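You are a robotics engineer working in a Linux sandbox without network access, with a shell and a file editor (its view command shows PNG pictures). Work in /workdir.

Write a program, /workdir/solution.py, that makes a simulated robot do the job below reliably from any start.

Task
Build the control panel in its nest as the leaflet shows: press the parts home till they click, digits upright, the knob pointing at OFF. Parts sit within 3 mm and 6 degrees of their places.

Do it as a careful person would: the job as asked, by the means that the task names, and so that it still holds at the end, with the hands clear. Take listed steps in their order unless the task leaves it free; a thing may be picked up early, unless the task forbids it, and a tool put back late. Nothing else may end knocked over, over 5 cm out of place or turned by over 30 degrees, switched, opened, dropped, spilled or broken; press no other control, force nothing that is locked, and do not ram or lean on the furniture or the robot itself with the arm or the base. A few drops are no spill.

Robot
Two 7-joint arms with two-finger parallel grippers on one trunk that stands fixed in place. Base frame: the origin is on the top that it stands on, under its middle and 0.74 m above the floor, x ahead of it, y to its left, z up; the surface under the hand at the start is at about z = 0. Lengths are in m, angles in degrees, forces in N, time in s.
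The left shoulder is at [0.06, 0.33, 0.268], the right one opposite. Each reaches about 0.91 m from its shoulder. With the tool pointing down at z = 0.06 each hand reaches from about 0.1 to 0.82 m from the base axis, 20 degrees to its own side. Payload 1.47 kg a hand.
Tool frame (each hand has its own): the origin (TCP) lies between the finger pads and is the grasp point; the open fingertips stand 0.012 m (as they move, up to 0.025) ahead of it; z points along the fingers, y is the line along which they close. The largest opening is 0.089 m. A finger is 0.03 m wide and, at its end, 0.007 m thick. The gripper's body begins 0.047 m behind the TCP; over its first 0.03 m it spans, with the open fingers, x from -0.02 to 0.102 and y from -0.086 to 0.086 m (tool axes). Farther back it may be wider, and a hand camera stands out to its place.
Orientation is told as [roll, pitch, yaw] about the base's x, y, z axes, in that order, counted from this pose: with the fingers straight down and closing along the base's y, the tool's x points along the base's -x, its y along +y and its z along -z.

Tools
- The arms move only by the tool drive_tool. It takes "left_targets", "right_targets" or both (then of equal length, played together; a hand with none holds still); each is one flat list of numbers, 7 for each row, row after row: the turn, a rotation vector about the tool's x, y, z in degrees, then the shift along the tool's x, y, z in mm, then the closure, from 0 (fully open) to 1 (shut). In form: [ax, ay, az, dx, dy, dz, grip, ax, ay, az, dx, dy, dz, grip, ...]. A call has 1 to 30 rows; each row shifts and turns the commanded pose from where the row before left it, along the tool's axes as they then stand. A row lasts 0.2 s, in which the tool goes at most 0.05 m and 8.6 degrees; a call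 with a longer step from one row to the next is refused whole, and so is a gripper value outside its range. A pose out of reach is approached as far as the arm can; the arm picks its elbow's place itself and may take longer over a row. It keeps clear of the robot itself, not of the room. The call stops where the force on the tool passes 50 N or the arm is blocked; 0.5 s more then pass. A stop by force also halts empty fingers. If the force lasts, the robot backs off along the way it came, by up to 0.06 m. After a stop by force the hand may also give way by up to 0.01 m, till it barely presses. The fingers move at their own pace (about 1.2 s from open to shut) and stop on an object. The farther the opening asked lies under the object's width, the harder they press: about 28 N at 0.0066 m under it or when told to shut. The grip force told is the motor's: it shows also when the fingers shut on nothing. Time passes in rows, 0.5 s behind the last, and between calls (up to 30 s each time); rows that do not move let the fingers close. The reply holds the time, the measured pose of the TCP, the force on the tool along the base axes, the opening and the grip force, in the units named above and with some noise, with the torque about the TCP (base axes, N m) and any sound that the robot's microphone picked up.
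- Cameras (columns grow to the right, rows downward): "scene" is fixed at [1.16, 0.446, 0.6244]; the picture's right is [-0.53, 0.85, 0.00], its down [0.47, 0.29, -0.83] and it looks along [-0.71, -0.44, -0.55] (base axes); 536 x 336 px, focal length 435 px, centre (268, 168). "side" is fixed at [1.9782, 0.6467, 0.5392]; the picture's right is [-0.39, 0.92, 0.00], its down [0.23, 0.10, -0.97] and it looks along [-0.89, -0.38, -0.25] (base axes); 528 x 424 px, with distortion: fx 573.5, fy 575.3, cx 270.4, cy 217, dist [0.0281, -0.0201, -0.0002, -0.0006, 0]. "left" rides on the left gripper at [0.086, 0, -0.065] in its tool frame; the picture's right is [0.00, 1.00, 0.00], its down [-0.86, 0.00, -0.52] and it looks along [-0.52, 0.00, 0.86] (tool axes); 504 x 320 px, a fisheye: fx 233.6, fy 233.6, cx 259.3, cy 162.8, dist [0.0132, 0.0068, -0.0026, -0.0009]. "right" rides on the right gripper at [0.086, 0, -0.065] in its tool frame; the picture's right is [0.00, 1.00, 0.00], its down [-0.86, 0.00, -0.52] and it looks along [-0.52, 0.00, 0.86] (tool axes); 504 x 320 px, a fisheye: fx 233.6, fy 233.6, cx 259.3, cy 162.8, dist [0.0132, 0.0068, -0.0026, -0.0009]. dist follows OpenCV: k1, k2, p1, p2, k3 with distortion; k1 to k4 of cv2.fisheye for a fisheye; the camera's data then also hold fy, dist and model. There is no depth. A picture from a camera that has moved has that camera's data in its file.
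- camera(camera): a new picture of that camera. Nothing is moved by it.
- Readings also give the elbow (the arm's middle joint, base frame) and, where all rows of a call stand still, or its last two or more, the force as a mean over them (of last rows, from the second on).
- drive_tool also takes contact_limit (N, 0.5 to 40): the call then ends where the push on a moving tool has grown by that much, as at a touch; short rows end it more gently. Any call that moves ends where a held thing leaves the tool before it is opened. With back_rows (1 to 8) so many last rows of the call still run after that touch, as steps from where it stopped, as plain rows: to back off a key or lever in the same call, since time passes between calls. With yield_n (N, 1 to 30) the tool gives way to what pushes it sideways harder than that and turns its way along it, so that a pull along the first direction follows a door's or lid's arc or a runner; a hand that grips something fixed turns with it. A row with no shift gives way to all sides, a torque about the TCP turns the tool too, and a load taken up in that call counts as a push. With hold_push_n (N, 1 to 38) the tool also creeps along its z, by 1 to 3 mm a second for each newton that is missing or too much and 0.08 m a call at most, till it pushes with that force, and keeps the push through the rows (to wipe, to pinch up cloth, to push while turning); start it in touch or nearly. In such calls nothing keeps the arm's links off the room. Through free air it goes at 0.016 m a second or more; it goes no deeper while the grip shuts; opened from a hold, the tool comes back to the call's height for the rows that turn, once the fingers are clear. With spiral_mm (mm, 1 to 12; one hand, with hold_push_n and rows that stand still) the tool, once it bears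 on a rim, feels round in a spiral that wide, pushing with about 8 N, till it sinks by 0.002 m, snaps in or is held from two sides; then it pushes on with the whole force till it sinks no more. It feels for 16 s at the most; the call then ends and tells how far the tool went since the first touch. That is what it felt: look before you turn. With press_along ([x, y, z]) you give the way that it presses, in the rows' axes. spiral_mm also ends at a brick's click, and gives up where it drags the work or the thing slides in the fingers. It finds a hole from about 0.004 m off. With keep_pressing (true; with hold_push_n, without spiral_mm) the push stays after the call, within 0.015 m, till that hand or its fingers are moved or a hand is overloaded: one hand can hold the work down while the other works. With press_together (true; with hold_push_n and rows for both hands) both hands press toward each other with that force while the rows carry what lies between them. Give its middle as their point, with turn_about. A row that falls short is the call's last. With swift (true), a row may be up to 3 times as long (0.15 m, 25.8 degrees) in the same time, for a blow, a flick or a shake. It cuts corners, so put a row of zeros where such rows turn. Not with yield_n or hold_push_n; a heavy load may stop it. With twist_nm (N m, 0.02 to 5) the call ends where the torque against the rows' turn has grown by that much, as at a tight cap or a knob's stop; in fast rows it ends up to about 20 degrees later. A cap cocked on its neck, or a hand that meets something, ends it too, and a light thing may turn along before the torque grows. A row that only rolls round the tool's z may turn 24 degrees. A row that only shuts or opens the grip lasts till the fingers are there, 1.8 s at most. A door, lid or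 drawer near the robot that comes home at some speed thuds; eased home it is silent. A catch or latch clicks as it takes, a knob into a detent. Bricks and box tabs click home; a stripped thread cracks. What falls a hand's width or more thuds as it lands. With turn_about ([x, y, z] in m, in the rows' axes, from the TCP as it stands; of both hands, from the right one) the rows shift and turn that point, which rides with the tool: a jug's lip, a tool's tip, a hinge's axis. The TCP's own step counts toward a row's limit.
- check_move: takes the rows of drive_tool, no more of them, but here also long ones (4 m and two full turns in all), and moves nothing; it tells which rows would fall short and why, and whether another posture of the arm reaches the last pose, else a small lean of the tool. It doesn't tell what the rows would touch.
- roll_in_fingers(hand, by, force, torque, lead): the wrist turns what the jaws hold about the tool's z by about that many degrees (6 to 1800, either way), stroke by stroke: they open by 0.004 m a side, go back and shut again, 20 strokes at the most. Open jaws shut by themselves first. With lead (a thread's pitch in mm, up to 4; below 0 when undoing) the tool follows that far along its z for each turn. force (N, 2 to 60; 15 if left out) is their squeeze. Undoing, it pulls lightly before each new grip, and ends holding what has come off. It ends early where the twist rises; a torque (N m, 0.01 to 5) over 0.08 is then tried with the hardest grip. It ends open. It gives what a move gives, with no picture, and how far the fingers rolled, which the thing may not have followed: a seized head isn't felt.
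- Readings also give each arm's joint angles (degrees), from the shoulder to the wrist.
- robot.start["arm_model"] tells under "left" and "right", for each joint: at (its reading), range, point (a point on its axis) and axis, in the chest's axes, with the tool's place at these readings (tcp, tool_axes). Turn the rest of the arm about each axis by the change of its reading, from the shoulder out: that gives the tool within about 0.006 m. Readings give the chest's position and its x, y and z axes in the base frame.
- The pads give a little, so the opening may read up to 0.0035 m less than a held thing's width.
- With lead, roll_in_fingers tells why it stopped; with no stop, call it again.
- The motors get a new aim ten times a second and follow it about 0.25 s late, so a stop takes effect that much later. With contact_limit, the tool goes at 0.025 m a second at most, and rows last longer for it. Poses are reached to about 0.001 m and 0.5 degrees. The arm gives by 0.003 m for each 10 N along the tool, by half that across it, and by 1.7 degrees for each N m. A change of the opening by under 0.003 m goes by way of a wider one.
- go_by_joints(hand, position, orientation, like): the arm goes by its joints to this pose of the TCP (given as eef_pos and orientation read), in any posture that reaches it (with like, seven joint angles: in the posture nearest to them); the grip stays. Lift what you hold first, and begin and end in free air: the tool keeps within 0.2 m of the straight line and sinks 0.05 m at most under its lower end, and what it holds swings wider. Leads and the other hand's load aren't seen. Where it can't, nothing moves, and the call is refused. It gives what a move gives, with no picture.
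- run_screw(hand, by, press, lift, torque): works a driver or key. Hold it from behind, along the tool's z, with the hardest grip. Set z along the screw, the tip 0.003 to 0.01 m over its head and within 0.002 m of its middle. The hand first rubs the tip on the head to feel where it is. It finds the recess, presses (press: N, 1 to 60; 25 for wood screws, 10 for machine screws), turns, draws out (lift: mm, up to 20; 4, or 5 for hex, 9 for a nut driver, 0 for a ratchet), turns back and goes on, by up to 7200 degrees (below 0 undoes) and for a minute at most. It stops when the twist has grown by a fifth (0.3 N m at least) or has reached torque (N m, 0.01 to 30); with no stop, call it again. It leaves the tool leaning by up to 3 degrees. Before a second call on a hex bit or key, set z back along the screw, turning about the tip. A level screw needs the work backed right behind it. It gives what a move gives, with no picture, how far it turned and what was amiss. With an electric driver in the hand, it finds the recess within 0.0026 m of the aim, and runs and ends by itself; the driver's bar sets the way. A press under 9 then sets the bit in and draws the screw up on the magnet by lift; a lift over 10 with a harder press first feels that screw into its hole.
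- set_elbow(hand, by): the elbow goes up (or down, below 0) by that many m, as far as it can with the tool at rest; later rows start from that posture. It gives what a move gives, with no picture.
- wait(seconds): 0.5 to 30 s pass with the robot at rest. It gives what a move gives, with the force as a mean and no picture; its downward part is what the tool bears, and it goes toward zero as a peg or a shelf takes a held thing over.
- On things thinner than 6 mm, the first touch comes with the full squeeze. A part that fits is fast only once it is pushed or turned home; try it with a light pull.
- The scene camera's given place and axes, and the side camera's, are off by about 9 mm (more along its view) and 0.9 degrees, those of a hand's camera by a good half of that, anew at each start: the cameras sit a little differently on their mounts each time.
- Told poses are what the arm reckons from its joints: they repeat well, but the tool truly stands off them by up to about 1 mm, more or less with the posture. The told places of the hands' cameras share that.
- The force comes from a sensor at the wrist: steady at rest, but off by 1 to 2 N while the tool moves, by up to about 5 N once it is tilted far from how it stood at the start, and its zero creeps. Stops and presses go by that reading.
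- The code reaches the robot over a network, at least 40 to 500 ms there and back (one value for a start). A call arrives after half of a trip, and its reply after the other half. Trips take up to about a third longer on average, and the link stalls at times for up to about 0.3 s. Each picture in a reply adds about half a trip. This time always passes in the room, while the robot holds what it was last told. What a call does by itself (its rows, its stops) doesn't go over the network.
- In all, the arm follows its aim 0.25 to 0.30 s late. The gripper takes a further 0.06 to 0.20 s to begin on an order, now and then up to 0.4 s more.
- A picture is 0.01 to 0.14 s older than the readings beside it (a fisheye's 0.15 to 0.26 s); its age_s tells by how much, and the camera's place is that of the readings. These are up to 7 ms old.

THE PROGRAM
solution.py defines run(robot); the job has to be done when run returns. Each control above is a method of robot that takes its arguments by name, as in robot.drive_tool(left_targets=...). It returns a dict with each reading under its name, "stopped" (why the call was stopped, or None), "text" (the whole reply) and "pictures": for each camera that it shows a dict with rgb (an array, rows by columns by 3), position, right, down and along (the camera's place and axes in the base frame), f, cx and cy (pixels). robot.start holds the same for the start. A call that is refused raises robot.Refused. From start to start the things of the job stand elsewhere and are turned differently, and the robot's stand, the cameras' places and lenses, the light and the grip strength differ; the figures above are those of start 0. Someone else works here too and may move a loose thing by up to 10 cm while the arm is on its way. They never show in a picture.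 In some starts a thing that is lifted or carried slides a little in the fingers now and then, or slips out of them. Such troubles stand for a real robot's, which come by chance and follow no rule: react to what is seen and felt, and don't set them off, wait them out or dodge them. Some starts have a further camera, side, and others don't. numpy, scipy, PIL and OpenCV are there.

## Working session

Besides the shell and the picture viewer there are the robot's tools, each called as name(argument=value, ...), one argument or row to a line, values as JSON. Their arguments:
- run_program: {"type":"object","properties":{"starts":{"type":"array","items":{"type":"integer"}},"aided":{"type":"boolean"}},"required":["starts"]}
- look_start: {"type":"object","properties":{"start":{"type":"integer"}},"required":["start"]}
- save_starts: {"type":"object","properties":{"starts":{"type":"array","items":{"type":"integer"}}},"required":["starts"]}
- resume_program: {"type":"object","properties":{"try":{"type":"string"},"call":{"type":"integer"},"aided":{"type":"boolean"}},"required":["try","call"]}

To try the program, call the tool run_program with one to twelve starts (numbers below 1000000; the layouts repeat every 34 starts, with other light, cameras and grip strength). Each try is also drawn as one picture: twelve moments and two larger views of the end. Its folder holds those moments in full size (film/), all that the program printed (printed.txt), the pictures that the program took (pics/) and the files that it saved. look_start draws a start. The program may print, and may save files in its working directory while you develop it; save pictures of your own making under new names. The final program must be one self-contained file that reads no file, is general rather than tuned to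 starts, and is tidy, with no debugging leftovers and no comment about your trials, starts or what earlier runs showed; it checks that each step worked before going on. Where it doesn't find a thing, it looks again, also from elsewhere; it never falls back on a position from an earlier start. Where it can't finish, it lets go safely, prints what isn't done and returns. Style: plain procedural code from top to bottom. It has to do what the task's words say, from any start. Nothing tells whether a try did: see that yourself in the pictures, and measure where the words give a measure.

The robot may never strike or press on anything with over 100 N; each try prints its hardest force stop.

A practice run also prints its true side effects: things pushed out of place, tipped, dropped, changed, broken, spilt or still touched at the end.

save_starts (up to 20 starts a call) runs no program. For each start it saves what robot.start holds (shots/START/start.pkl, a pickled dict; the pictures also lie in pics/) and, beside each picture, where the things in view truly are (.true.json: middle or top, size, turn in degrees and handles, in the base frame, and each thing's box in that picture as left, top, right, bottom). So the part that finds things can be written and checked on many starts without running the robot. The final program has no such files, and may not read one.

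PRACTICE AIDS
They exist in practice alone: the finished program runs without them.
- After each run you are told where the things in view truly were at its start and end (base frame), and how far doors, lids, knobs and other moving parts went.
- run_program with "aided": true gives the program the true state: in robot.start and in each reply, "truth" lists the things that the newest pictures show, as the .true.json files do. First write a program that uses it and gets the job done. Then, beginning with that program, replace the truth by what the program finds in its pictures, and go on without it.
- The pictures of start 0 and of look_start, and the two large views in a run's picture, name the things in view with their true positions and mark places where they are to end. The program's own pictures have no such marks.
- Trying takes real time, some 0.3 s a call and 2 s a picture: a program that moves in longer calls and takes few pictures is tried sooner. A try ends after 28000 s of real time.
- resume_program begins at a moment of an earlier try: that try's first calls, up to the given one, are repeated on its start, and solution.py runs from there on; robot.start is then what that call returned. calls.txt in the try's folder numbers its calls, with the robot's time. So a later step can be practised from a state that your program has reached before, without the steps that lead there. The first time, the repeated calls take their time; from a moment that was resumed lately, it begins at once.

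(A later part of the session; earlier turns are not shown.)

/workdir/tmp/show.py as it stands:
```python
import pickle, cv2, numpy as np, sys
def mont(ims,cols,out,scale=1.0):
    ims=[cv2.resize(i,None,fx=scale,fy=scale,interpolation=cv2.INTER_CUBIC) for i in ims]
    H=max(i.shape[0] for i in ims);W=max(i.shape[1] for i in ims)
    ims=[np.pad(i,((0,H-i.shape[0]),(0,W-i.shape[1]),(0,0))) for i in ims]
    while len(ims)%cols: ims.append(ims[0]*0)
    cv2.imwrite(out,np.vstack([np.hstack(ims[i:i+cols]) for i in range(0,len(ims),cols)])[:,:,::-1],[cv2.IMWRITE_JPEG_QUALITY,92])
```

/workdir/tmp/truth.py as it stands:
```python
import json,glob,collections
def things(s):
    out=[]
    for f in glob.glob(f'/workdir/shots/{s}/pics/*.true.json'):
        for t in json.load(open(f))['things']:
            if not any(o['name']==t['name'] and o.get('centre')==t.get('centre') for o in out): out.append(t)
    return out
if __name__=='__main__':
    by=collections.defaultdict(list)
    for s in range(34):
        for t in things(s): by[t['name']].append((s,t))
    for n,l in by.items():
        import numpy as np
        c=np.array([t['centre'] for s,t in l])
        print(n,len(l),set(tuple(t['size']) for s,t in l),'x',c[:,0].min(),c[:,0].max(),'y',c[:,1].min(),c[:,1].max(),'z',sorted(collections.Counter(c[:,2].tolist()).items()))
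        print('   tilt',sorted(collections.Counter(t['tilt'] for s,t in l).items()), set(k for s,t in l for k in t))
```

```bash
cd /workdir && cat src/60_moves.py src/70_survey.py
```

```text
# ------------------------------------------------------------------ moving

JOINT_STEP = np.array([2.5, 2.5, 3, 3, 5, 5, 9])
VIEW_LEANS = [(0, 0)] + list(product((25, 50), range(0, 360, 45)))


class Hitch(Exception):
    """A step did not work."""


def note(reply):
    job.read.update(reply)
    job.heard += " ".join(line for line in reply["text"].splitlines() if line.startswith("heard"))
    return reply


def told_tool(hand):
    return pose_of(1000 * np.array(job.read[hand + "_eef_pos"]), turn("xyz", job.read[hand + "_orientation"]) @ DOWN)


def tool_pose(hand):
    return pose_of(job.offset[hand]) @ told_tool(hand)


def joints_of(hand):
    return np.array(job.read[hand + "_joint angles"])


def opening_of(hand):
    return 1000 * job.read[hand + "_width"]


def drive(hand, goal, opening=None, pace=25.0, rest=0, **options):
    """Moves the tool in a straight line, about pace mm a row, and then rests for so many rows."""
    if opening is not None:
        job.closure[hand] = float(np.clip(1 - opening / WIDEST, 0, 1))
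    start = tool_pose(hand)
    way = difference(start, goal)
    count = min(int(max(norm(way[:3]) / pace, np.degrees(norm(way[3:])) / 8)) + 1, 30 - rest)
    poses = [nudged(start, way * min(index / count, 1)) for index in range(count + rest + 1)]
    rows = []
    for here, there in zip(poses, poses[1:]):
        step = difference(np.eye(4), inv(here) @ there)
        rows += np.r_[np.degrees(step[3:]), step[:3], job.closure[hand]].round(4).tolist()
    return note(job.robot.drive_tool(**{hand + "_targets": rows}, **options))


def aim(hand, goal):
    """Moves the tool to a pose in free air and corrects what its joints leave over."""
    for _ in range(3):
        if drive(hand, goal, rest=2)["stopped"]:
            raise Hitch(f"the {hand} hand was stopped")
        if norm(difference(tool_pose(hand), goal)[:2]) < 0.3:
            return


def feel_to(hand, goal, pace):
    """Moves the tool gently toward a pose till it is there, bears on something or hears a snap."""
    for _ in range(4):
        before = tool_pose(hand)
        stopped = drive(hand, goal, pace=pace, contact_limit=5)["stopped"]
        if not stopped or "snap" in job.heard or min(norm(difference(tool_pose(hand), pose)[:3]) for pose in (before, goal)) < 1.5:
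            return


def swing(hand, joints):
    """Goes to a posture by the joints, in several goes where the shoulder turns far or the robot finds no way."""
    start, goal = joints_of(hand), link_poses(hand, joints)[0, -1]
    angles = Rotation.from_matrix((goal @ DOWN)[:3, :3]).as_euler("xyz", degrees=True)
    reply = None
    if abs(joints[0] - start[0]) < 55:
        with suppress(job.robot.Refused):
            reply = note(job.robot.go_by_joints(hand=hand, position=((goal[:3, 3] - job.offset[hand]) / 1000).tolist(),
                                                orientation=angles.tolist(), like=joints.tolist()))
    if not reply and norm(difference(tool_pose(hand), goal) * (1, 1, 1, 100, 100, 100)) < 90:
        reply = drive(hand, goal)
    if not reply:
        swing(hand, (start + joints) / 2)
        swing(hand, joints)
    elif reply["stopped"]:
        raise Hitch(f"the {hand} arm was stopped on its way")


def hand_room(hand, tool):
    """The least gap round a hand and its load, which also keep above the height of the loose parts."""
    bodies, load = [gripper_at(tool, opening_of(hand))], job.held[hand]
    if load:
        bodies.append(thing_at(load.name, tool @ load.in_hand))
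    return min(min(room_round(body, all_but(load) + [IDLE_ARM[hand]]), lowest_of(body) - 40) for body in bodies)


def is_free(hand, a, b, ends):
    """Whether the way between two postures has ample room. Near the ends (posture, room) of a route less will do."""
    joints = np.linspace(a, b, int((np.abs(b - a) / JOINT_STEP).max()) + 2)
    needed = np.min([np.minimum(room - 2 + (np.abs(joints - end) / JOINT_STEP).max(1), AMPLE - 4) for end, room in ends], 0)
    return (np.all(arm_room(hand, joints) > needed)
            and all(hand_room(hand, tool) > need for tool, need in zip(link_poses(hand, joints)[:, -1], needed)))


def route_between(hand, start, goal):
    """Postures that lead freely from start to goal. Where need be, random branches grow from both till they meet."""
    ends = [(end, min(arm_room(hand, end)[0], hand_room(hand, link_poses(hand, end)[0, -1]))) for end in (start, goal)]
    trees, route = ([[start]], [[goal]]), [start, goal] * int(is_free(hand, start, goal, ends))
    for attempt in range(1500):
        if route:
            break
        own, other = trees[attempt % 2], trees[1 - attempt % 2]
        branch = own[dice.integers(len(own))]
        twig = (branch[-1] + (other[0][0] - branch[-1]) * dice.uniform(0, 0.7, 7) * (1, 0.3, 1, 1, 1, 1, 1)
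                + dice.normal((0, -2, 0, 0, 0, 0, 0), 3) * JOINT_STEP)
        if in_range(twig, 5) and is_free(hand, twig, branch[-1], ends):
            own.append(branch + [twig])
            nearest = min(other, key=lambda branch: norm((branch[-1] - twig) / JOINT_STEP))
            if is_free(hand, nearest[-1], twig, ends):
                route = (own[-1] + nearest[::-1])[::-1 if attempt % 2 else 1]
    for index in range(len(route) - 2, 0, -1):
        if is_free(hand, route[index - 1], route[index + 1], ends):
            del route[index]
    return route[1:]


def travel(hand, goal):
    """Takes the arm to a posture, with the other arm parked."""
    if np.any(goal != PARKED[hand]):
        park(OTHER[hand])
    if not (route := route_between(hand, joints_of(hand), goal)):
        raise Hitch(f"the {hand} arm finds no free way")
    for joints in route:
        swing(hand, joints)


def park(hand):
    if np.abs(joints_of(hand) - PARKED[hand]).max() > 15:
        travel(hand, PARKED[hand])


def look(hand):
    note(job.robot.wait(seconds=0.5))
    job.views.append(view_of(hand, job.robot.camera(camera=hand)["pictures"][hand], told_tool(hand), opening_of(hand)))
    return job.views[-1]


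def look_at(point, distance, across=(0, 0, 0), slant=0):
    """Takes a view of a point at about this slant, from a place that is easy to reach and new.

    The picture's width is turned toward the direction across.
    """
    options, earlier = [], np.reshape([eye_of(view)[:3, 3] for view in job.views], (-1, 3))
    for hand, yaw, (lean, bearing), farther in product(SIDE, range(0, 360, 45), VIEW_LEANS, (0, 70)):
        bearing += np.degrees(np.arctan2(*(point - SHOULDER[hand])[1::-1]))
        eye = shift(*point) @ turn("yz", (lean, bearing)) @ shift(z=distance + farther) @ turn("z", yaw) @ DOWN
        cost = (4 * np.sum(unit(point - earlier) @ eye[:3, 2] > 0.92) + abs(lean - slant) / 15 + farther / 25
                + 6 * np.abs(across @ eye[:3, 1:3]).sum() - SIDE[hand] * point[1] / 300 + dice.uniform(0, 0.5))
        options += [(cost + awkwardness(joints) + np.abs(joints - joints_of(hand)).max() / 100, hand, joints, eye[:3, 3])
                    for joints in postures(hand, eye @ turn("x", -8) @ inv(CAMERA))[:2]]
    costs, eyes = np.array([option[0] for option in options]), np.reshape([option[3] for option in options], (-1, 3))
    for thing in job.things:
        if (gap := gap_to(thing.kind.solids, local(thing.pose, point))) > 0:
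            costs += 12 * hidden_by(thing.kind.solids, local(thing.pose, point), local(thing.pose, eyes), min(0.8 * gap, 15))
    for _, hand, joints, _ in (options[index] for index in np.argsort(costs)):
        if arm_room(hand, joints)[0] > AMPLE and hand_room(hand, link_poses(hand, joints)[0, -1]) >= AMPLE:
            travel(hand, joints)
            return look(hand)
    return None


# ------------------------------------------------------------------ taking stock

def look_round():
    """Views the bench from high up between the arms. The elbows are drawn in first, away from the wall."""
    for hand in sorted(SIDE, key=lambda hand: abs(told_tool(hand)[1, 3])):
        swing(hand, np.array([15, -10, 0, 100, 0, 90, joints_of(hand)[6]]))
    for hand, side in SIDE.items():
        for x, y, z, yaw, pitch in ((480, 120, 240, 20, 0), (440, 160, 210, 105, 25), (370, 80, 200, 180, 20),
                                    (360, 80, 200, 270, 0), (460, 60, 210, 280, 25), (460, 60, 230, 200, 0)):
            travel(hand, postures(hand, shift(x, side * y, z) @ turn("yz", (pitch, side * yaw)) @ DOWN)[0])
            look(hand)


def find_nest():
    """Finds the nest and the other large things, and learns from their edges how the cameras are mounted."""
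    for reaches in (np.geomspace(10, 3, 10), np.geomspace(4, 1.5, 5)):
        del job.things[len(STAND):]
        for name in ("board", "nest", "fascia", "housing", "tray"):
            detect([name])
        calibrate(job.views, job.things[len(STAND):], reaches)


def find_leaflet(nest):
    """The leaflet stands behind the nest and leans back. Its foot is the front of a wide pale patch."""
    pale = map_of(job.views, -14)[..., list(COLOURS).index("pale")]
    strip = np.array(list(product(range(-255, 256, 10), range(-15, 16, 6), [0])))
    signs = np.where((np.abs(strip[:, 0]) < 210) & (strip[:, 1] > 0), 1, -1)
    feet = [nest @ shift(x, y) @ turn("z", yaw)
            for x, y, yaw in product(range(-150, 151, 10), range(250, 410, 4), np.arange(-9, 9.1, 1.5))]
    merits = [signs @ pale[cell_at(carry(foot, strip))] for foot in feet]
    return thing_at("leaflet", feet[np.argmax(merits)] @ turn("x", 60))


def take_stock():
    look_round()
    find_nest()
    if not known("nest"):
        raise Hitch("the nest is not to be seen")
    nest, large = known("nest").pose, job.things[len(STAND):]
    stand_ins = [thing_at("leaflet", nest @ shift(x, 280) @ turn("x", 60)) for x in (-70, 70)]
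    job.things += [thing_at("wall and meter", nest)] + stand_ins
    for x, y in ((0, 230), (340, 150), (-340, 150), (340, -190), (-340, -190)):
        look_at(carry(nest, (x, y, 0)), 300)
    job.things = all_but(*stand_ins)
    for thing in loose(["housing", "board", "fascia"]):
        job.things = all_but(thing)
        job.things.append(max(guesses_at(thing.name, thing.pose), key=lambda guess: guess.score))
    calibrate(job.views, loose([thing.name for thing in large]), (3, 2, 2, 1.5, 1.5, 1.5))
    job.things.append(find_leaflet(nest))
    detect(["rack"])
    detect(SMALL_PARTS)
    job.built = [known("nest")]


def drop_views():
    """Keeps of the views only where they showed the bare table."""
    job.bare |= map_of(job.views, -12)[..., 0] > 0.4
    for keeper in [job] + job.things:
        keeper.views = []


def restock():
    """Looks at the racks and at what else the large parts have been hiding."""
    drop_views()
    for x in (-260, -120, 120, 260):
        look_at(carry(known("nest").pose, (x, 120, 0)), 260)
    job.things = all_but(*loose(["rack"]))
    detect(["rack"])
    detect(SMALL_PARTS, (LIKELY + SURE) / 2)
    LOG("STOCK", stock())


def loose(names):
    return [thing for thing in job.things if thing.name in names and not thing.seated]


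def forget(part):
    job.things = all_but(part)
    job.absent[part.name].append(middle_of(part))


def search(name):
    """Looks over the bench, beginning where the part was seen last, till it shows."""
    nest, large = known("nest").pose, KINDS[name].large
    first = ([nest[:3, 3]] + job.absent[name])[-1] * (1, 1, 0)
    places = [first, first] + list(carry(nest, list(product(range(-450, 451, 180), (-300, -120, 50, 220), [0]))))
    for count, place in enumerate(sorted(places, key=lambda place: norm(place - first))):
        look_at(place, 240)
        for on_decks in [False] * (count > 0) + [True] * (count > 2 and not large):
            detect([name], LIKELY if large else np.interp(count, (8, len(places) - 1), (SURE, LIKELY)), on_decks)
            if not missing(name):
                LOG("  found", count, [(pp(t.pose), round(t.merit, 2)) for t in loose([name])[-1:]], on_decks, err(job.things[-1], job.things[-1].pose))
                return


def mark_on(part, pose):
    """Where the mark on a part's top lies in the part's frame, were it in this pose, and how plainly it shows."""
    points = part.kind.size * dice.uniform((-0.5, -0.5, 1), (0.5, 0.5, 1), (3000, 3))
    points = points[gap_to(part.kind.solids, points - (0, 0, 5)) < -2.5]
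    weights, plainness = np.full(len(points), 1e-9), 0
    for view in part.views:
        facing = max(unit(eye_of(view)[:3, 3] - middle_of(part)) @ pose[:3, 2] - 0.15, 0)
        seen = in_sight(view, carry(pose, points))
        strength = sample(view.rgb, project(view, carry(pose, points))) @ TINTS[part.name]
        glow = seen * np.maximum(strength - np.median(strength), 0)
        weights += facing * glow ** 2
        plainness += facing * seen.mean() * min(glow.max() / 12 - 1, 1)
    return weights @ points / weights.sum(), plainness


def read_mark(part):
    """Settles by its mark which way up and which way round a part is."""
    turned = part.pose @ shift(z=part.kind.size[2]) @ turn("x", 180)
    part.pose = max(part.pose, turned, key=lambda pose: mark_on(part, pose)[1])
    x, y, _ = mark_on(part, part.pose)[0]
    part.pose = part.pose @ turn("z", np.degrees(np.arctan2(-x, y)))


def read_digits(display):
    """Settles which way round the display is: it has a digit at its left end and a blank above the unit at its right."""
    digit = np.array(list(product(range(-17, -9), range(-5, 2), [20])))
    display.pose = max(display.pose, display.pose @ turn("z", 180), key=lambda pose: sum(
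        sample(view.rgb, project(view, carry(pose, digit))).mean() for view in display.views))


def is_gone(thing, neighbour):
    """Whether the views show a thing's place well, and it isn't there."""
    others = all_but(thing) + [neighbour]
    views = [view for view in job.views if in_sight(view, carry(thing.pose, thing.kind.skin), others).mean() > 0.7]
    return views and agreement(thing.kind, thing.pose[None], views, others)[0] < 0.2


def examine(supposed):
    """Takes a close look at a part and its neighbours. Returns the part as it is now seen."""
    name, place, large = supposed.name, middle_of(supposed), supposed.kind.large
    drop_views()
    for _ in range(2):
        look_at(place, 210 if large else 170, supposed.pose[:3, 0] * large)
    job.things = all_but(supposed)
    for thing in loose(PARTS):
        if gap_between(supposed, thing, 120) < 120 and is_gone(thing, supposed):
            forget(thing)
            LOG("  gone", thing.name, pp(thing.pose), err(thing, thing.pose))
    spot = supposed.pose if large else shift(*place[:2], deck_heights()[cell_at(place)] * (lowest_of(supposed) > 2))
    part = max(guesses_at(name, spot), key=lambda guess: guess.merit)
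    if not large and part.merit > 0.9 and settle_pose(part) < 0.05:
        for _ in range(2):
            look_at(middle_of(part), 170, slant=50)
        part.views = best_views(part)
        LOG("  lead", settle_pose(part))
    if rate(part).merit < (0.55 if large else 1.1):
        LOG("  merit", round(part.merit, 2), pp(part.pose), err(part, part.pose))
        forget(supposed)
        detect([name], LIKELY if large else SURE)
        raise Hitch(f"the {name} is not where it was")
    job.things.append(part)
    detect(SMALL_PARTS, SURE)
    if norm((middle_of(part) - place)[:2]) > 14:
        raise Hitch(f"the {name} has been moved")
    if name in TINTS:
        read_mark(part)
    if name == "display":
        read_digits(part)
    return part
```

```bash
cd /workdir && cat src/75_grips.py src/80_handling.py src/xbase.py
```

```text
# ------------------------------------------------------------------ planning how to hold a part

HOVER = 65.0
UP = np.array([0.0, 0.0, 1.0])
# How a part is held while it is put in: the tool's turn (0 closes along y), the fingertips' place, the width there.
FITTING_GRIPS = {
    "housing": (0, (0, 0, 12), 58), "board": (90, (-17.5, 6, 8), 22), "buzzer": (90, (0, -4, 9), 14),
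    "relay": (90, (0, -4, 12), 16), "display": (90, (0, -4, 11), 44), "ring": (90, (0, 0, 15), 42),
    "fascia": (0, (0, 0, 7), 58), "grey button": (0, (0, 0, 10), 14), "green button": (0, (0, 0, 10), 15),
    "red button": (0, (0, 0, 10), 14), "window": (90, (0, 2, 5.5), 50), "knob": (0, (0, 0, 8), 35)}
HANDLES = {"board": box(-17.5, 8, 22, 20, 3, 20.5)}
PAD = np.array(list(product(range(-15, 16), [0], range(-15, 1))))


def grip_at(tips, width, cost, **more):
    """A grip is the tool's pose in the part's frame."""
    return SimpleNamespace(tool=tips @ shift(z=-finger_tip(width)), width=width, cost=cost, **more)


def bite_of(kind, tips, width):
    """How far inside their rims the pads touch a part."""
    touch = np.all([gap_to(kind.solids, carry(tips, PAD + (0, y, 0))) < 0.05 for y in (-width / 2, width / 2)], 0)
    return (np.minimum(15 - np.abs(PAD[:, 0]), -PAD[:, 2]) * touch).max()


@lru_cache
def fitting_grips(name):
    """The grips for putting a part in: either way round, and a little to the side."""
    yaw, place, width = FITTING_GRIPS[name]
    grips = []
    for aside, more in product((0, -1, 1, -2, 2), range(0, 360, 30 if name == "knob" else 180)):
        tips = pose_of(place) @ turn("z", yaw + more) @ shift(aside * (12 if width == 58 else 4.5)) @ DOWN
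        if bite_of(KINDS[name], tips, width) >= 4:
            grips.append(grip_at(tips, width, abs(aside)))
    return grips


def moving_grips(part):
    """Grips for laying a part elsewhere, each with the pose it is laid in. A tipped part is turned toward upright."""
    kind, axis, tipped = part.kind, np.abs(part.pose[2, :3]).argmax(), round(tilt_of(part.pose) / 90)
    _, centre, half = HANDLES.get(part.name, (False, kind.middle, kind.size / 2))
    up, side = np.eye(3)[axis] * np.sign(part.pose[2, axis]), np.eye(3)[axis - 1]
    foot = pose_of(centre - half[axis] * up, np.c_[np.cross(side, up), side, up])
    spins = [foot @ turn("z", spin) @ inv(foot) for spin in range(0, 90, 15 if kind.solids[0][0] and axis == 2 else 90)]
    grips = []
    offsets = range(-60, 61, 20) if half[0] > 100 else range(-12, 13, 2 if tipped else 4)
    for yaw, tilt, offset, height in product(range(0, 360, 90), range(-60, 61, 15), offsets, (1.3, 3, 6, 10)):
        width, leaning = 2 * half[axis - 1 - yaw // 90 % 2], turn("yz", (tilt, yaw))
        rise = height + 15 * abs(leaning[2, 0]) - offset * leaning[2, 0]
        tips = foot @ shift(z=rise) @ leaning @ shift(offset) @ DOWN
        if width > 70 or (bite := bite_of(kind, tips, width)) < 4:
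            continue
        for flip in ((0,), (0, 90, -90), (0, 60, -60, 75, -75))[tipped]:
            laid = turn("y", tilt + flip) @ DOWN @ inv(tips)
            under = lowest_of(thing_at(part.name, laid))
            drop = max(under + 1 + 15 * abs(np.sin(np.radians(tilt + flip))), 0) * bool(flip)
            if abs(tilt + flip) <= 60 and drop < 9 and (abs(flip) < 90 or tilt_of(laid) < 1 and drop < 2):
                laid = shift(*-carry(laid, kind.middle)[:2], drop - under) @ laid
                cost = abs(tilt) / 15 + abs(offset) / 8 + 20 / bite + 2 / height + drop / 2 + 30 * (tipped and not flip)
                grips += [grip_at(spin @ tips, width, cost, laid=laid @ inv(spin)) for spin in spins]
    return grips


def access(hand, part, pose, grip):
    """How a hand comes at a part in this pose with this grip and what that costs, or None if it can't."""
    tool, others = pose @ grip.tool, all_but(part) + [IDLE_ARM[hand]]
    way = unit(UP - tool[2, 1] * tool[:3, 1] - 0.5 * tool[:3, 2])
    path = [shift(*distance * way) @ tool for distance in (0, 10, 28, HOVER)]
    failures = sum(1 + (failed[:3, 0] @ tool[:3, 0] > 0.9) for failed in job.failed[hand]
                   if norm(difference(tool, failed)[:3]) < 15 and failed[:3, 2] @ tool[:3, 2] > 0.98)
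    if failures > 3 or not len(low := postures(hand, tool)[:6]) or lowest_of(gripper_at(tool, grip.width)) < 0.8:
        return None
    tight = min(room_round(gripper_at(step, grip.width), others, 8) for step in path[:2])
    if tight < 0.8 or not len(high := postures(hand, path[-1])):
        return None
    high = high[np.abs(high - low[:, None]).max(2).argmin(1)]
    rooms = np.minimum(arm_room(hand, low), arm_room(hand, high))
    costs = np.maximum(awkwardness(low), awkwardness(high)) / 2 + np.maximum(25 - rooms, 0) / 5
    costs[(rooms < 5) | (np.abs(high - low).max(1) > 40)] = np.inf
    if costs.min() == np.inf:
        return None
    room, opening = -np.inf, WIDEST
    others += [thing_at(part.name, pose)] * int(part.kind.large)
    for play in (8, 5, 3, 1.5):
        if room < play:
            gap = min(room_round(gripper_at(step, grip.width + 2 * play), others, play) for step in path)
            room, opening = max((room, opening), (min(gap, tight), grip.width + 2 * play))
    if room < 0.8:
        return None
    return SimpleNamespace(hand=hand, grip=grip, pose=pose, way=way, opening=opening, joints=high[costs.argmin()],
                           cost=costs.min() + 6 / room - 0.75 + 4 * failures)


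def cheapest_first(part, options):
    """Yields the accesses for options (cost, hand, pose, grip) by their whole cost, working out as few as it can."""
    queue = sorted((option[0], index, None) for index, option in enumerate(options))
    while queue:
        cost, index, found = heappop(queue)
        _, hand, pose, grip = options[index]
        if found:
            yield found
        elif found := access(hand, part, pose, grip):
            heappush(queue, (cost + found.cost, index, found))


def plan_to_fit(part, seat):
    """The accesses for taking a part and for putting it straight into its seat, or None."""
    puts = [access(hand, part, seat, grip) for hand in SIDE for grip in fitting_grips(part.name) if not is_tipped(part.pose)]
    options = [(put.cost + put.grip.cost, put.hand, part.pose @ turn("z", spin), put.grip)
               for put in puts if put for spin in range(0, 360, part.kind.period or 15)]
    take = next(cheapest_first(part, options), None)
    return take and (take, access(take.hand, part, seat, take.grip))


def free_spots(part, hand):
    """Costs and poses of bare places near a part and in easy reach, for a small part of both hands."""
    taken = np.any([cells_under(thing) for thing in all_but(part)] + [~job.bare, BENCH[..., 0] < 60], 0)
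    room = CELL * cv2.distanceTransform(np.uint8(~taken), cv2.DIST_L2, 5) - part.kind.size[1] / 2
    away = norm(BENCH - part.pose[:2, 3], axis=-1)
    effort = away / 300 + 8 * (away < 40) * (not part.kind.large)
    for each in [hand] if part.kind.large else SIDE:
        effort += np.maximum(np.abs(norm(BENCH - SHOULDER[each][:2], axis=-1) - 460) - 130, 0) / 25
    spots, span = [], int(part.kind.size[0] / 2 / CELL)
    for yaw in range(0, 180, 15 if part.kind.large else 30):
        end = np.int32((span - part.kind.size[1] / 3 / CELL) * turn("z", yaw)[1::-1, 0])
        line = cv2.line(np.zeros((2 * span + 1,) * 2, np.uint8), span - end, span + end, 1)
        cost = effort + 100 / np.clip(cv2.erode(room, line), 1, 100)
        for _ in range(8 if part.kind.large else 12):
            cell = np.unravel_index(cost.argmin(), cost.shape)
            spots += [(cost[cell] + dice.uniform(), shift(*BENCH[cell]) @ turn("z", yaw + more)) for more in (0, 180)]
            cost[norm(BENCH - BENCH[cell], axis=-1) < 50] = np.inf
    return spots


def heading_of(pose):
    """Where a part's x axis points or, if it is tipped, its foot."""
    return yaw_of(pose @ turn("y", 90 * is_tipped(pose)))


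def unhandiness(part, pose):
    """What it costs if not both hands could take a part from this pose to put it in or, if tipped, to stand it up."""
    grip = fitting_grips(part.name)[0]
    if is_tipped(pose):
        leaning = shift(*carry(pose, part.kind.middle)[:2], 15) @ turn("zyz", (180, -60, heading_of(pose))) @ DOWN
        grip = grip_at(inv(pose) @ leaning, grip.width, 0)
    return (25, 4, 0)[sum(access(hand, part, pose, grip) is not None for hand in SIDE)]


def plan_to_move(part):
    """The accesses for taking a part and for laying it on a free spot, or None."""
    spots = {hand: free_spots(part, hand) for hand in SIDE}
    options = [(grip.cost, hand, part.pose, grip) for grip in moving_grips(part) for hand in SIDE]
    for take in islice(cheapest_first(part, options), 12):
        laid = turn("z", -heading_of(take.grip.laid)) @ take.grip.laid
        puts = [(cost + unhandiness(part, spot @ laid), take.hand, spot @ laid, take.grip)
                for cost, spot in spots[take.hand] if room_round(thing_at(part.name, spot @ laid), all_but(part)) > 8]
        if put := next(cheapest_first(part, puts), None):
            return take, put
    return None


# ------------------------------------------------------------------ handling a part

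def above(tool, access, distance):
    return shift(*distance * access.way) @ tool


def let_go(access):
    """Opens the fingers and draws the hand back."""
    hand = access.hand
    drive(hand, tool_pose(hand), access.opening, rest=2)
    if part := job.held[hand]:
        part.pose, job.held[hand] = tool_pose(hand) @ part.in_hand, None
    drive(hand, above(tool_pose(hand), access, HOVER), pace=12)


def pick_up(part, take):
    hand, width, others = take.hand, take.grip.width, all_but(part)
    travel(hand, take.joints)
    drive(hand, tool_pose(hand), take.opening, rest=2)
    view, pose, slack = look(hand), take.pose, (5, 5, 0.001, 0.001, 0.001, 1)
    if part.kind.large:
        pose, slack = fitted(part.kind, pose, part.views + [view], others, FREE), (5, 5, 0.5, 0.5, 0.5, 2)
    pose = fitted(part.kind, pose, [view], others, slack)
    LOG("  hover", dd(take.pose, pose), agreement(part.kind, pose[None], [view], others), err(part, pose))
    if agreement(part.kind, pose[None], [view], others)[0] < (0.72 if part.kind.large else 0.55) * part.score:
        raise Hitch(f"the {part.name} is no longer where it was")
    goal, job.heard = pose @ take.grip.tool, ""
    aim(hand, above(goal, take, 28))
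    feel_to(hand, goal, 5)
    if norm(difference(tool_pose(hand), goal)[:3]) < 2.5:
        drive(hand, tool_pose(hand), width - 8, rest=3)
    LOG("  grip", dd(goal, tool_pose(hand)), round(opening_of(hand) - width, 1))
    if abs(opening_of(hand) - width) > 1.5:
        job.failed[hand].append(goal)
        let_go(take)
        raise Hitch(f"the fingers did not close on the {part.name}")
    part.in_hand, job.held[hand] = inv(tool_pose(hand)) @ pose, part
    part.in_hand[1, 3] = inv(take.grip.tool)[1, 3]
    drive(hand, above(tool_pose(hand), take, HOVER), pace=10)


def check_grip(part, access):
    hand = access.hand
    if opening_of(hand) < access.grip.width - 4:
        part.pose, job.held[hand], job.views = tool_pose(hand) @ part.in_hand, None, []
        forget(part)
        drive(hand, shift(z=20) @ tool_pose(hand), rest=8)
        raise Hitch(f"the {part.name} slipped out of the fingers")


def bring_over(part, put):
    """Carries a part to above its goal and looks how it now sits in the fingers."""
    check_grip(part, put)
    travel(put.hand, put.joints)
    view, tool = look(put.hand), tool_pose(put.hand)
    check_grip(part, put)
    pose = fitted(part.kind, tool @ part.in_hand, [view], (), (1, 1, 0.3, 0.2, 2, 3), tool)
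    LOG("  in hand", dd(part.in_hand, inv(tool) @ pose), agreement(part.kind, pose[None], [view], ()), err(part, pose))
    part.pose, part.in_hand = pose, inv(tool) @ pose
    return view


def lay_down(part, put):
    bring_over(part, put)
    goal, job.heard = put.pose @ inv(part.in_hand), ""
    drive(put.hand, above(goal, put, 25))
    feel_to(put.hand, shift(z=-0.5) @ goal, 2)
    check_grip(part, put)
    LOG("  laid", dd(goal, tool_pose(put.hand)), job.read[put.hand + "_wrist_force"])
    if tool_pose(put.hand)[2, 3] > goal[2, 3] + 10:
        job.failed[put.hand].append(goal)
        drive(put.hand, above(goal, put, HOVER), pace=10)
        raise Hitch(f"the {part.name} can't be laid down there")
    let_go(put)


def seat_pose(seat):
    """A seat's pose, reckoned from the topmost large part that is in place."""
    base = job.built[-1]
    return base.pose @ inv(dict(SEATS).get(base.name, np.eye(4))) @ seat


def press_home(part, put, seat, spiral):
    """Lowers a part into its seat and presses it. Tells whether it clicked or, if it has no catch, went down fully."""
    hand, base = put.hand, job.built[-1]
    view = bring_over(part, put)
    before = base.pose
    base.pose = fitted(base.kind, base.pose, [view], all_but(base), (5, 5, 0.1, 0.05, 0.05, 2))
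    goal, job.heard = seat_pose(seat) @ inv(part.in_hand), ""
    aim(hand, shift(z=30) @ goal)
    feel_to(hand, shift(z=-3) @ goal, 3)
    LOG("  base", dd(before, base.pose)[[0, 1, 5]], "touch", dd(goal, tool_pose(hand))[:3], job.read[hand + "_wrist_force"], job.heard)
    for push in (12, 20):
        if "snap" in job.heard:
            break
        check_grip(part, put)
        high = tool_pose(hand)[2, 3] > goal[2, 3] + 1.3
        drive(hand, tool_pose(hand), rest=6, hold_push_n=push, **({"spiral_mm": spiral} if high else {}))
        LOG("  press", high, dd(goal, tool_pose(hand))[:3], job.read[hand + "_wrist_force"], job.heard, (job.read["stopped"] or "")[30:70])
        if part.name in SILENT and tool_pose(hand)[2, 3] < goal[2, 3] + 1.3:
            return True
    return "snap" in job.heard


def put_in(part, put, seat):
    """Presses a part home, lets go of it and looks whether it sits in its place."""
    for spiral in (3, 5):
        if press_home(part, put, seat, spiral):
            break
        drive(put.hand, above(tool_pose(put.hand), put, HOVER), pace=10)
    else:
        job.failed[put.hand].append(put.pose @ put.grip.tool)
        raise Hitch(f"the {part.name} won't go home")
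    let_go(put)
    view = look(put.hand)
    part.pose = fitted(part.kind, seat_pose(seat), [view], all_but(part))
    LOG("  seated", dd(seat_pose(seat), part.pose)[[0, 1, 5]], agreement(part.kind, part.pose[None], [view], all_but(part)), job.heard, err(part, part.pose))
    if agreement(part.kind, part.pose[None], [view], all_but(part))[0] < 0.3:
        forget(part)
        raise Hitch(f"the {part.name} does not show in its place")
    part.seated = True
    if part.kind.large:
        job.built.append(part)


def transfer(part, take, put, seat=None):
    """Takes a part to its seat, or else to a free spot. If that fails, it is laid back, or else set down right there."""
    try:
        pick_up(part, take)
        if seat is None:
            lay_down(part, put)
        else:
            put_in(part, put, seat)
    finally:
        if job.held[take.hand]:
            with suppress(Hitch, job.robot.Refused):
                lay_down(part, take)
        if job.held[take.hand]:
            job.heard = ""
            feel_to(take.hand, shift(z=20 - tool_pose(take.hand)[2, 3]) @ tool_pose(take.hand), 10)
            let_go(take)


def in_the_way(part, goal):
    """The loose parts that lie on a part or on its seat."""
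    lifted = thing_at(part.name, shift(z=12) @ part.pose)
    return [other for other in loose(PARTS) if other is not part and (
        gap_between(other, goal) < 8 or gap_between(other, lifted) < -1 and middle_of(other)[2] > middle_of(part)[2])]


def fit(name, seat):
    """Does one step of the leaflet. Where the part can't go straight in, it or a neighbour is first laid elsewhere."""
    neighbours, vain_searches = [], 0
    for attempt in range(24):
        if attempt % 8 == 0:
            job.failed = {hand: [] for hand in SIDE}
        try:
            if missing(name) and vain_searches < 3:
                search(name)
                vain_searches += missing(name) > 0
            if not loose([name]):
                raise Hitch(f"no {name} is to be seen")
            goal = thing_at(name, seat_pose(seat))
            part = max(loose([name]), key=lambda part: room_round(part, all_but(part)) - tilt_of(part.pose) + dice.uniform(0, 5))
            blockers, neighbours = neighbours or in_the_way(part, goal), []
            part = examine(dice.choice(blockers) if blockers else part)
            LOG(part.name.upper(), pp(part.pose), round(part.score, 2), round(part.merit, 2), round(job.read["time"]), err(part, part.pose))
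            if not blockers and (plan := plan_to_fit(part, goal.pose)):
                transfer(part, *plan, seat)
                return
            if not (plan := plan_to_move(part)):
                neighbours = [other for other in loose(PARTS) if other is not part and gap_between(part, other, 45) < 45]
                raise Hitch(f"the hands can't get at the {part.name}")
            LOG("MOVE", part.name, plan[0].hand, pp(plan[0].pose @ plan[0].grip.tool), "->", pp(plan[1].pose @ plan[1].grip.tool))
            transfer(part, *plan)
        except (Hitch, job.robot.Refused) as hitch:
            LOG("HITCH", hitch)
            print(f"Trying again: {hitch}.")
    raise Hitch(f"the {name} could not be put in")


def begin(robot):
    pictures = robot.start["pictures"]
    job.robot, job.read, job.heard = robot, dict(robot.start), ""
    job.things, job.views = [thing_at(*each) for each in STAND], []
    job.absent = {name: [] for name in KINDS}
    job.held, job.closure = dict.fromkeys(SIDE), dict.fromkeys(SIDE, 0.0)
    job.bare = np.zeros(BENCH.shape[:2], bool)
    job.offset = {hand: np.zeros(3) for hand in SIDE}
    job.mount = {hand: inv(told_tool(hand)) @ told_pose(pictures[hand]) for hand in SIDE}
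    job.table = {hand: table_tone(pictures[hand]) for hand in SIDE}


def run(robot):
    begin(robot)
    to_do = list(SEATS)
    try:
        take_stock()
        LOG("STOCK", stock())
        while to_do:
            fit(*to_do[0])
            if to_do.pop(0)[0] in PERCHED:
                with suppress(Hitch, robot.Refused):
                    restock()
        print("The panel is built.")
    except (Hitch, robot.Refused) as hitch:
        print(f"Stopped: {hitch}. Not put in: {', '.join(name for name, _ in to_do)}.")
    for hand in SIDE:
        with suppress(Hitch, robot.Refused):
            park(hand)


import pickle,time,os,traceback
np.set_printoptions(suppress=True,linewidth=200,precision=2)
PICS=[]; SPENT={}
def pp(T): return f"{T[:3,3].round(1)} yaw {yaw_of(T):.1f} tilt {tilt_of(T):.1f}"
def dd(a,b): d=difference(a,b); return np.r_[d[:3],np.degrees(d[3:])].round(1)
HITCHES=[]; MAXH=12; LOGF=[]
NAMES={'panel housing':'housing','circuit board':'board','light ring':'ring','relay':'relay','display module':'display','buzzer':'buzzer','fascia':'fascia','red power button':'red button','grey option button':'grey button','green start button':'green button','display window':'window','program knob':'knob'}
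def err(part,pose):
    m=carry(pose,part.kind.middle); T=[t for t in job.robot.truth or [] if NAMES.get(t['name'])==part.name]
    if not T: return ''
    t=min(T,key=lambda t:norm(1000*np.array(t['centre'])-m))
    return f"| true {(1000*np.array(t['centre'])-m).round(1)} tilt {t['tilt']}/{tilt_of(pose):.0f}"+(f" yaw {wrapped(t['yaw']-yaw_of(pose),180):.0f}" if part.kind.period else '')
def stock(): return ' '.join(f"{t.name[:5]}{middle_of(t)[:2].round().astype(int)}{tilt_of(t.pose):.0f}:{getattr(t,'merit',t.score):.2f}" for t in loose(PARTS+['rack','tray']))+' missing '+str([n for n in set(PARTS) if missing(n)])
def LOG(*a):
    if not LOGF: LOGF.append(open('log.txt','w'))
    if a[0]=='HITCH': HITCHES.append(str(a[1]))
    print(f"{job.robot.n}/{len(PICS)}",' '.join(str(x) for x in a).replace('   ',' ').replace('  ',' ').replace('[ ','['),flush=True,file=LOGF[0])
    if len(HITCHES)>MAXH: raise SystemError('too many')
def state(): return pickle.dumps(dict(mount=job.mount,offset=job.offset,things=[{k:v for k,v in vars(t).items() if k not in('kind','views')} for t in job.things],held={h:t and t.name for h,t in job.held.items()}))
_look=look
def look(c):
    v=_look(c); p=dict(v.lens); p['tag']=''; p['cam']=c; p['truth']=job.robot.truth; p['state']=state(); p['n']=job.robot.n
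    p['S']={k:x for k,x in job.read.items() if k!='pictures'}; v.index=len(PICS)
    PICS.append(0)
    with open('pics.pkl','ab') as f: pickle.dump([p],f)
    return v
class Spy:
    def __init__(s,r): s.r=r; s.truth=None; s.n=0; s.start=r.start; s.Refused=r.Refused; s.log=open('trace.txt','w')
    def call(s,n,k):
        try: return getattr(s.r,n)(**k)
        except s.Refused as e: print(s.n,'REFUSED',n,e,np.round(k.get('like',0)),file=s.log,flush=True); raise
    def __getattr__(s,n):
        def f(**k):
            s.n+=1; t0=wall(); x=s.call(n,k); T=SPENT.setdefault(n,[0,0]); T[0]+=1; T[1]+=wall()-t0
            if n=='camera': s.truth=x.get('truth')
            else:
                h=k.get('hand') or ('left' if 'left_targets' in k else 'right')
                if n!='wait': print(s.n,n[:5],h[0],{a:b for a,b in k.items() if np.isscalar(b) and a!='hand'},np.round(1000*np.array(x[h+'_eef_pos']),1),x[h+'_orientation'],'w',round(1000*x[h+'_width'],1),'F',x[h+'_wrist_force'],np.round(x[h+'_joint angles']).astype(int),x['stopped'] or '',[l for l in x['text'].split('\n') if not l.startswith(('left','right','time','chest','stopped'))] or '',file=s.log,flush=True)
            return x
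        return f
def dump():
    pickle.dump({k:(v if k!='pictures' else {h:v[h] for h in SIDE}) for k,v in job.robot.start.items()},open('start.pkl','wb'))
_run=run
_print=print
def print(*a,**k):
    if not str(a[0]).startswith('Trying'): _print(*a,**k)
def run(robot):
    job.robot=robot; dump()
    try: _run(Spy(robot))
    except Exception as e: traceback.print_exc(file=open('error.txt','w')); print('ERROR',repr(e)[:100])
    print('MB',__import__('resource').getrusage(0).ru_maxrss//1024,'seated',sum(t.seated for t in job.things),'hitches',len(HITCHES),'cpu',round(time.process_time()))
```

```bash
cd /workdir && cat tmp/lib.py tmp/p.py tmp/mk.sh tmp/ed.py; nproc; free -g; tail -n 42 runs/026_start26/log.txt | cut -c1-200
```

```text
import sys,glob,pickle,time,os
os.environ['OMP_NUM_THREADS']='1'; os.environ['OPENBLAS_NUM_THREADS']='1'
sys.path.insert(0,'/workdir/tmp')
for f in sorted(glob.glob('/workdir/src/[0-9]*.py')): exec(compile(open(f).read(),f,'exec'))
cv2.setNumThreads(1)
from show import mont
import truth as TR
np.set_printoptions(suppress=True,linewidth=200,precision=2)
NAMES={'panel housing':'housing','circuit board':'board','light ring':'ring','relay':'relay','display module':'display','buzzer':'buzzer','fascia':'fascia','red power button':'red button','grey option button':'grey button','green start button':'green button','display window':'window','program knob':'knob'}
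def truethings(L):
    out=[]
    for t in L:
        n=NAMES.get(t['name'])
        if n: out.append(thing_at(n,pose_of(1000*np.array(t['centre']))@turn('z',t['yaw'])@pose_of(-KINDS[n].middle))); out[-1].tilt=t['tilt']
    return out
def reset(s):
    d=pickle.load(open(f'/workdir/shots/{s}/start.pkl','rb')) if isinstance(s,int) else s
    job.read=dict(d); job.things=[]; job.views=[]
    job.mount={h:inv(told_tool(h))@told_pose(d['pictures'][h]) for h in SIDE}; job.offset={h:np.zeros(3) for h in SIDE}
    job.table={h:table_tone(d['pictures'][h]) for h in SIDE}; job.held={h:None for h in SIDE}; job.failed={h:[] for h in SIDE}; job.closure=dict.fromkeys(SIDE,0.); job.absent={n:[] for n in KINDS}; job.bare=np.ones(BENCH.shape[:2],bool)
def views_of(d,idx=None):
    V=[]
    for i,p in enumerate(pickle.load(open(d+'/pics.pkl','rb'))):
        if idx is not None and i not in idx: continue
        job.read=p['S']; v=view_of(p['cam'],p,told_tool(p['cam']),1000*p['S'][p['cam']+'_width']); v.tag=p['tag']; V.append(v)
    return V
def draw(things,v,sc=3,crop=None,gamma=0.8):
    im=cv2.resize((255*(v.rgb/255)**gamma).astype('u1'),None,fx=sc,fy=sc,interpolation=cv2.INTER_CUBIC)
    for t in things:
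        P=edge_errors(v,t.kind,t.pose,[o for o in things if o is not t],2)[0]
        for u in project(v,P):
            x,y=np.round((u+0.5)*sc-0.5).astype(int); im[y:y+1+(sc>2),x:x+1+(sc>2)]=(255,0,255)
    if crop: im=im[max(0,int(crop[1]*sc)):int(crop[3]*sc),max(0,int(crop[0]*sc)):int(crop[2]*sc)]
    return im
def pp(T): return f"{T[:3,3].round(1)} yaw {yaw_of(T):.1f} tilt {tilt_of(T):.1f}"
def dd(a,b): d=difference(a,b); return np.r_[d[:3],np.degrees(d[3:])].round(2)
def LOG(*a): print(*a)
def load_pics(d):
    out=[]
    with open(d+'/pics.pkl','rb') as f:
        while f.peek(1): out+=pickle.load(f)
    return out
def load_run(d):
    global PICS
    d=glob.glob(f'/workdir/runs/{d}*')[0] if not d.startswith('runs') else d
    reset(pickle.load(open(d+'/start.pkl','rb'))); PICS=load_pics(d); job.absent={n:[] for n in KINDS}
def pic(i,state=True):
    p=PICS[i]; job.read=p['S']
    if state:
        S=pickle.loads(p['state']); job.mount=S['mount']; job.offset=S['offset']
        job.things=[SimpleNamespace(kind=KINDS[t['name']],views=[],**t) for t in S['things']]
    return view_of(p['cam'],p,told_tool(p['cam']),1000*p['S'][p['cam']+'_width'])
def sheet(idx,cols=3,sc=1,crop=None,model=True,out='tmp/a.jpg'):
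    I=[]
    for i in idx:
        v=pic(i); im=np.ascontiguousarray(draw(job.things[4:] if model else [],v,sc,crop)); cv2.putText(im,str(i),(3,14),0,.5,(255,255,0),1); I.append(im)
    while len(I)%cols: I.append(0*I[0])
    cv2.imwrite(out,np.vstack([np.hstack(I[k:k+cols]) for k in range(0,len(I),cols)])[...,::-1],[1,92])
def why(hand,part,pose,grip):
    tool, others = pose @ grip.tool, all_but(part) + [IDLE_ARM[hand]]
    way = unit(UP - tool[2, 1] * tool[:3, 1] - 0.5 * tool[:3, 2])
    path = [shift(*distance * way) @ tool for distance in (0, 10, 28, HOVER)]
    low=postures(hand,tool)[:6]; high=postures(hand,path[-1])
    o=f"low {len(low)} high {len(high)} "
    o+=str([(t.name,round(g,1)) for t in others if (g:=min(gap_between(gripper_at(s,grip.width+3),t) for s in path))<1])
    if len(low): o+=f" {low[0].round()} room {arm_room(hand,low).round()}"
    if len(high): o+=f" hi room {arm_room(hand,high[:3]).round()}"
    return o

def ortho(views,F,x0,x1,y0,y1,z,sc=1.5):
    x,y=np.meshgrid(np.arange(x0,x1,1/sc),np.arange(y1,y0,-1/sc)); P=carry(F,np.dstack([x,y,0*x+z])); S=0; W=1e-20
    for v in views:
        a=eye_of(v)[:3,3]-P; w=(in_sight(v,P)*(300*a[...,2]/(a**2).sum(-1))**12)[...,None]; S=S+w*sample(v.rgb,project(v,P)); W=W+w
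    return np.uint8(np.clip(S/W,0,255))
# p.py run,i,name ... : plan from a logged state
exec(open('tmp/lib.py').read()); import re
for spec in sys.argv[1:]:
    run,i,n=spec.split(','); load_run(run); k=int(re.match(r'\d+/(\d+)',open(f'runs/{run}/log.txt').read())[1])
    V=[pic(j,False) for j in range(k)]; pic(int(i)); job.views=V; job.bare[:]=0; drop_views()
    job.built=[known('nest')]+[t for t in job.things if t.seated and t.kind.large]
    p=loose([n])[-1]; seat=seat_pose([s for m,s in SEATS if m==n][sum(t.seated and t.name==n for t in job.things)])
    for _ in range(4):
        t0=time.time()
        if plan_to_fit(p,seat): print(spec,'fit'); break
        pl=plan_to_move(p); print(spec,pp(p.pose),pl and (pl[0].hand,pp(pl[0].pose@pl[0].grip.tool),pp(pl[1].pose@pl[1].grip.tool)),round(time.time()-t0))
        if not pl: break
        p.pose=pl[1].pose
        if 95<tilt_of(p.pose)<150: p.pose=shift(*middle_of(p)[:2])@turn('z',90+np.degrees(np.arctan2(p.pose[1,2],p.pose[0,2])))@rests_of(p.kind)[1]
#!/bin/bash
cat src/[0-9]*.py src/xbase.py $1 > solution.py
python -c "import solution"
def sub(f,a,b):
    import glob
    f=glob.glob('/workdir/src/'+f+'*')[0] if f[0].isdigit() else f
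    s=open(f).read(); assert s.count(a)==1,(f,a,s.count(a)); open(f,'w').write(s.replace(a,b))
def func(f,name,text):
    """replace (or append) a top-level function"""
    import glob,re
    f=glob.glob('/workdir/src/'+f+'*')[0]; s=open(f).read()
    m=re.search(r'^def '+name+r'\(.*?(?=^\S|\Z)',s,re.S|re.M); text=text.strip('\n')+'\n\n\n' if text else ''
    open(f,'w').write(s[:m.start()]+text+s[m.end():] if m else s+text)
2
               total        used        free      shared  buff/cache   available
Mem:               3           0           2           0           0           3
Swap:              0           0           0
780/144  grip [10.5 11.3 67. -3. -5. -3.7] 9.8
782/144 HITCH the fingers did not close on the green button
789/146 GREEN BUTTON [91.9 -258.7 -0. ] yaw 168.3 tilt 0.0 0.81 2.04 1494 | true [0.1 0.7 0. ] tilt 0/0
789/146 MOVE green button right [91.2 -246.3 32.1] yaw 93.3 tilt 150.0 -> [458.8 -86.9 32.1] yaw 105.0 tilt 150.0
793/147  hover [0.2 -1.4 -0. -0. -0. -0. ] [0.6] | true [-0.1 2.2 0. ] tilt 0/0
797/147  grip [-0.6 11.5 59.6 0.1 0.2 -0. ] 6.1
799/147 HITCH the fingers did not close on the green button
807/149 GREEN BUTTON [92.2 -258.9 -0. ] yaw -169.2 tilt 0.0 0.81 2.08 1530 | true [-0.2 0.9 0. ] tilt 0/0
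807/149 MOVE green button right [97.3 -244.1 31.5] yaw -109.2 tilt 120.0 -> [469.8 -112.5 31.5] yaw 120.0 tilt 120.0
814/150  hover [-1.2 -0.3 -0. -0. -0. 0. ] [0.8] | true [1. 1.2 0. ] tilt 0/0
818/150  grip [3. 7.6 25.1 -0. -0.4 -0. ] 16.2
820/150 HITCH the fingers did not close on the green button
827/152 GREEN BUTTON [92.1 -258.6 0. ] yaw 92.5 tilt 0.0 0.78 2.0 1574 | true [-0.1 0.6 -0. ] tilt 0/0
827/152 MOVE green button right [102.7 -247. 31.5] yaw -132.5 tilt 120.0 -> [473.1 -110.1 31.5] yaw 135.0 tilt 120.0
836/153  hover [-0.7 0.2 -0. -0. -0. -0. ] [0.77] | true [0.6 0.4 -0. ] tilt 0/0
840/153  grip [11.6 11.7 45.6 0.2 -0.3 -0.1] 16.2
842/153 HITCH the fingers did not close on the green button
849/155 GREEN BUTTON [92.1 -258.9 0. ] yaw 177.8 tilt 0.0 0.82 2.07 1614 | true [-0.1 0.9 -0. ] tilt 0/0
849/155 MOVE green button right [105.9 -251.6 31.5] yaw -152.2 tilt 120.0 -> [446.4 -99. 31.5] yaw -0.0 tilt 120.0
861/156  hover [-1.1 0.4 -0. -0. 0. -0. ] [0.78] | true [1. 0.5 0. ] tilt 0/0
865/156  grip [18.8 8.9 59.1 -0.3 -0.3 -0.1] 6.1
867/156 HITCH the fingers did not close on the green button
875/158 GREEN BUTTON [92.3 -258.7 -0. ] yaw 177.1 tilt 0.0 0.81 2.06 1659 | true [-0.3 0.7 0. ] tilt 0/0
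875/158 MOVE green button right [99.1 -248.2 32.1] yaw 57.1 tilt 150.0 -> [462. -86.5 32.1] yaw 90.0 tilt 150.0
882/159  hover [1. 0.9 -0. -0. -0. 0. ] [0.64] | true [-1.3 -0.2 0. ] tilt 0/0
886/159  grip [5.5 8.6 58.5 0.3 -0.2 -0. ] 16.2
888/159 HITCH the fingers did not close on the green button
895/161 GREEN BUTTON [92.4 -258.8 -0. ] yaw -149.3 tilt 0.0 0.83 2.08 1699 | true [-0.4 0.8 0. ] tilt 0/0
895/161 MOVE green button right [103.1 -252.4 35.1] yaw 30.7 tilt 150.0 -> [468.2 -88.2 35.1] yaw 60.0 tilt 150.0
902/162  hover [0.7 0.2 -0. -0. -0. -0. ] [0.68] | true [-1.1 0.6 0. ] tilt 0/0
906/162  grip [5.3 11.9 71.8 -1.7 -6.4 -0.1] 9.8
908/162 HITCH the fingers did not close on the green button
915/164 GREEN BUTTON [92. -259.1 0. ] yaw -138.3 tilt 0.0 0.78 2.12 1737 | true [0. 1.1 -0. ] tilt 0/0
915/164 MOVE green button right [95.9 -247.3 32.1] yaw 71.7 tilt 150.0 -> [472.8 -105.2 32.1] yaw -30.0 tilt 150.0
920/165  hover [0. -1.4 -0. -0. 0. 0. ] [0.6] | true [0. 2.5 -0. ] tilt 0/0
924/165  grip [2.7 8.9 47. -0. -0.1 -0.1] 15.7
926/165 HITCH the fingers did not close on the green button
932/167 GREEN BUTTON [92.2 -258.4 -0. ] yaw 106.2 tilt 0.0 0.72 1.85 1772 | true [-0.2 0.4 0. ] tilt 0/0
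932/167 MOVE green button right [100.9 -249.4 32.1] yaw 46.2 tilt 150.0 -> [468.2 -88.2 32.1] yaw 60.0 tilt 150.0
941/168  hover [1.2 -0. -0. -0. -0. -0. ] [0.66] | true [-1.4 0.4 0. ] tilt 0/0
945/168  grip [10.7 11.8 69.1 -2.1 -4.5 -4.3] 15.7
947/168 HITCH the fingers did not close on the green button
```

```bash
cd /workdir && python tmp/fin.py '026*' && cat tmp/fin.py
```

```text
# last view of each run: raw crop and top-down view at the knob's top, in the fascia's frame
exec(open('tmp/lib.py').read()); R=[]
for d in sorted(glob.glob('runs/'+sys.argv[1])):
    load_run(d); v=pic(len(PICS)-1); F=known('nest').pose
    if not known('window') or not known('window').seated: continue
    r=[]
    for z,w in ((48,150),(68,30)):
        x,y=np.meshgrid(np.arange(-w,w,1/3)-72*(w<50),np.arange(32,-32,-1/3))
        r.append(np.uint8(np.clip(sample(v.rgb,project(v,carry(F,np.dstack([x,y,0*x+z]))))*1.15,0,255)))
    r[1][::4,90]=(0,0,255); im=np.hstack(r); cv2.putText(im,d[9:],(3,14),0,.5,(255,255,0),1); R.append(im)
cv2.imwrite('tmp/a.jpg',np.vstack(R)[...,::-1],[1,92])
```

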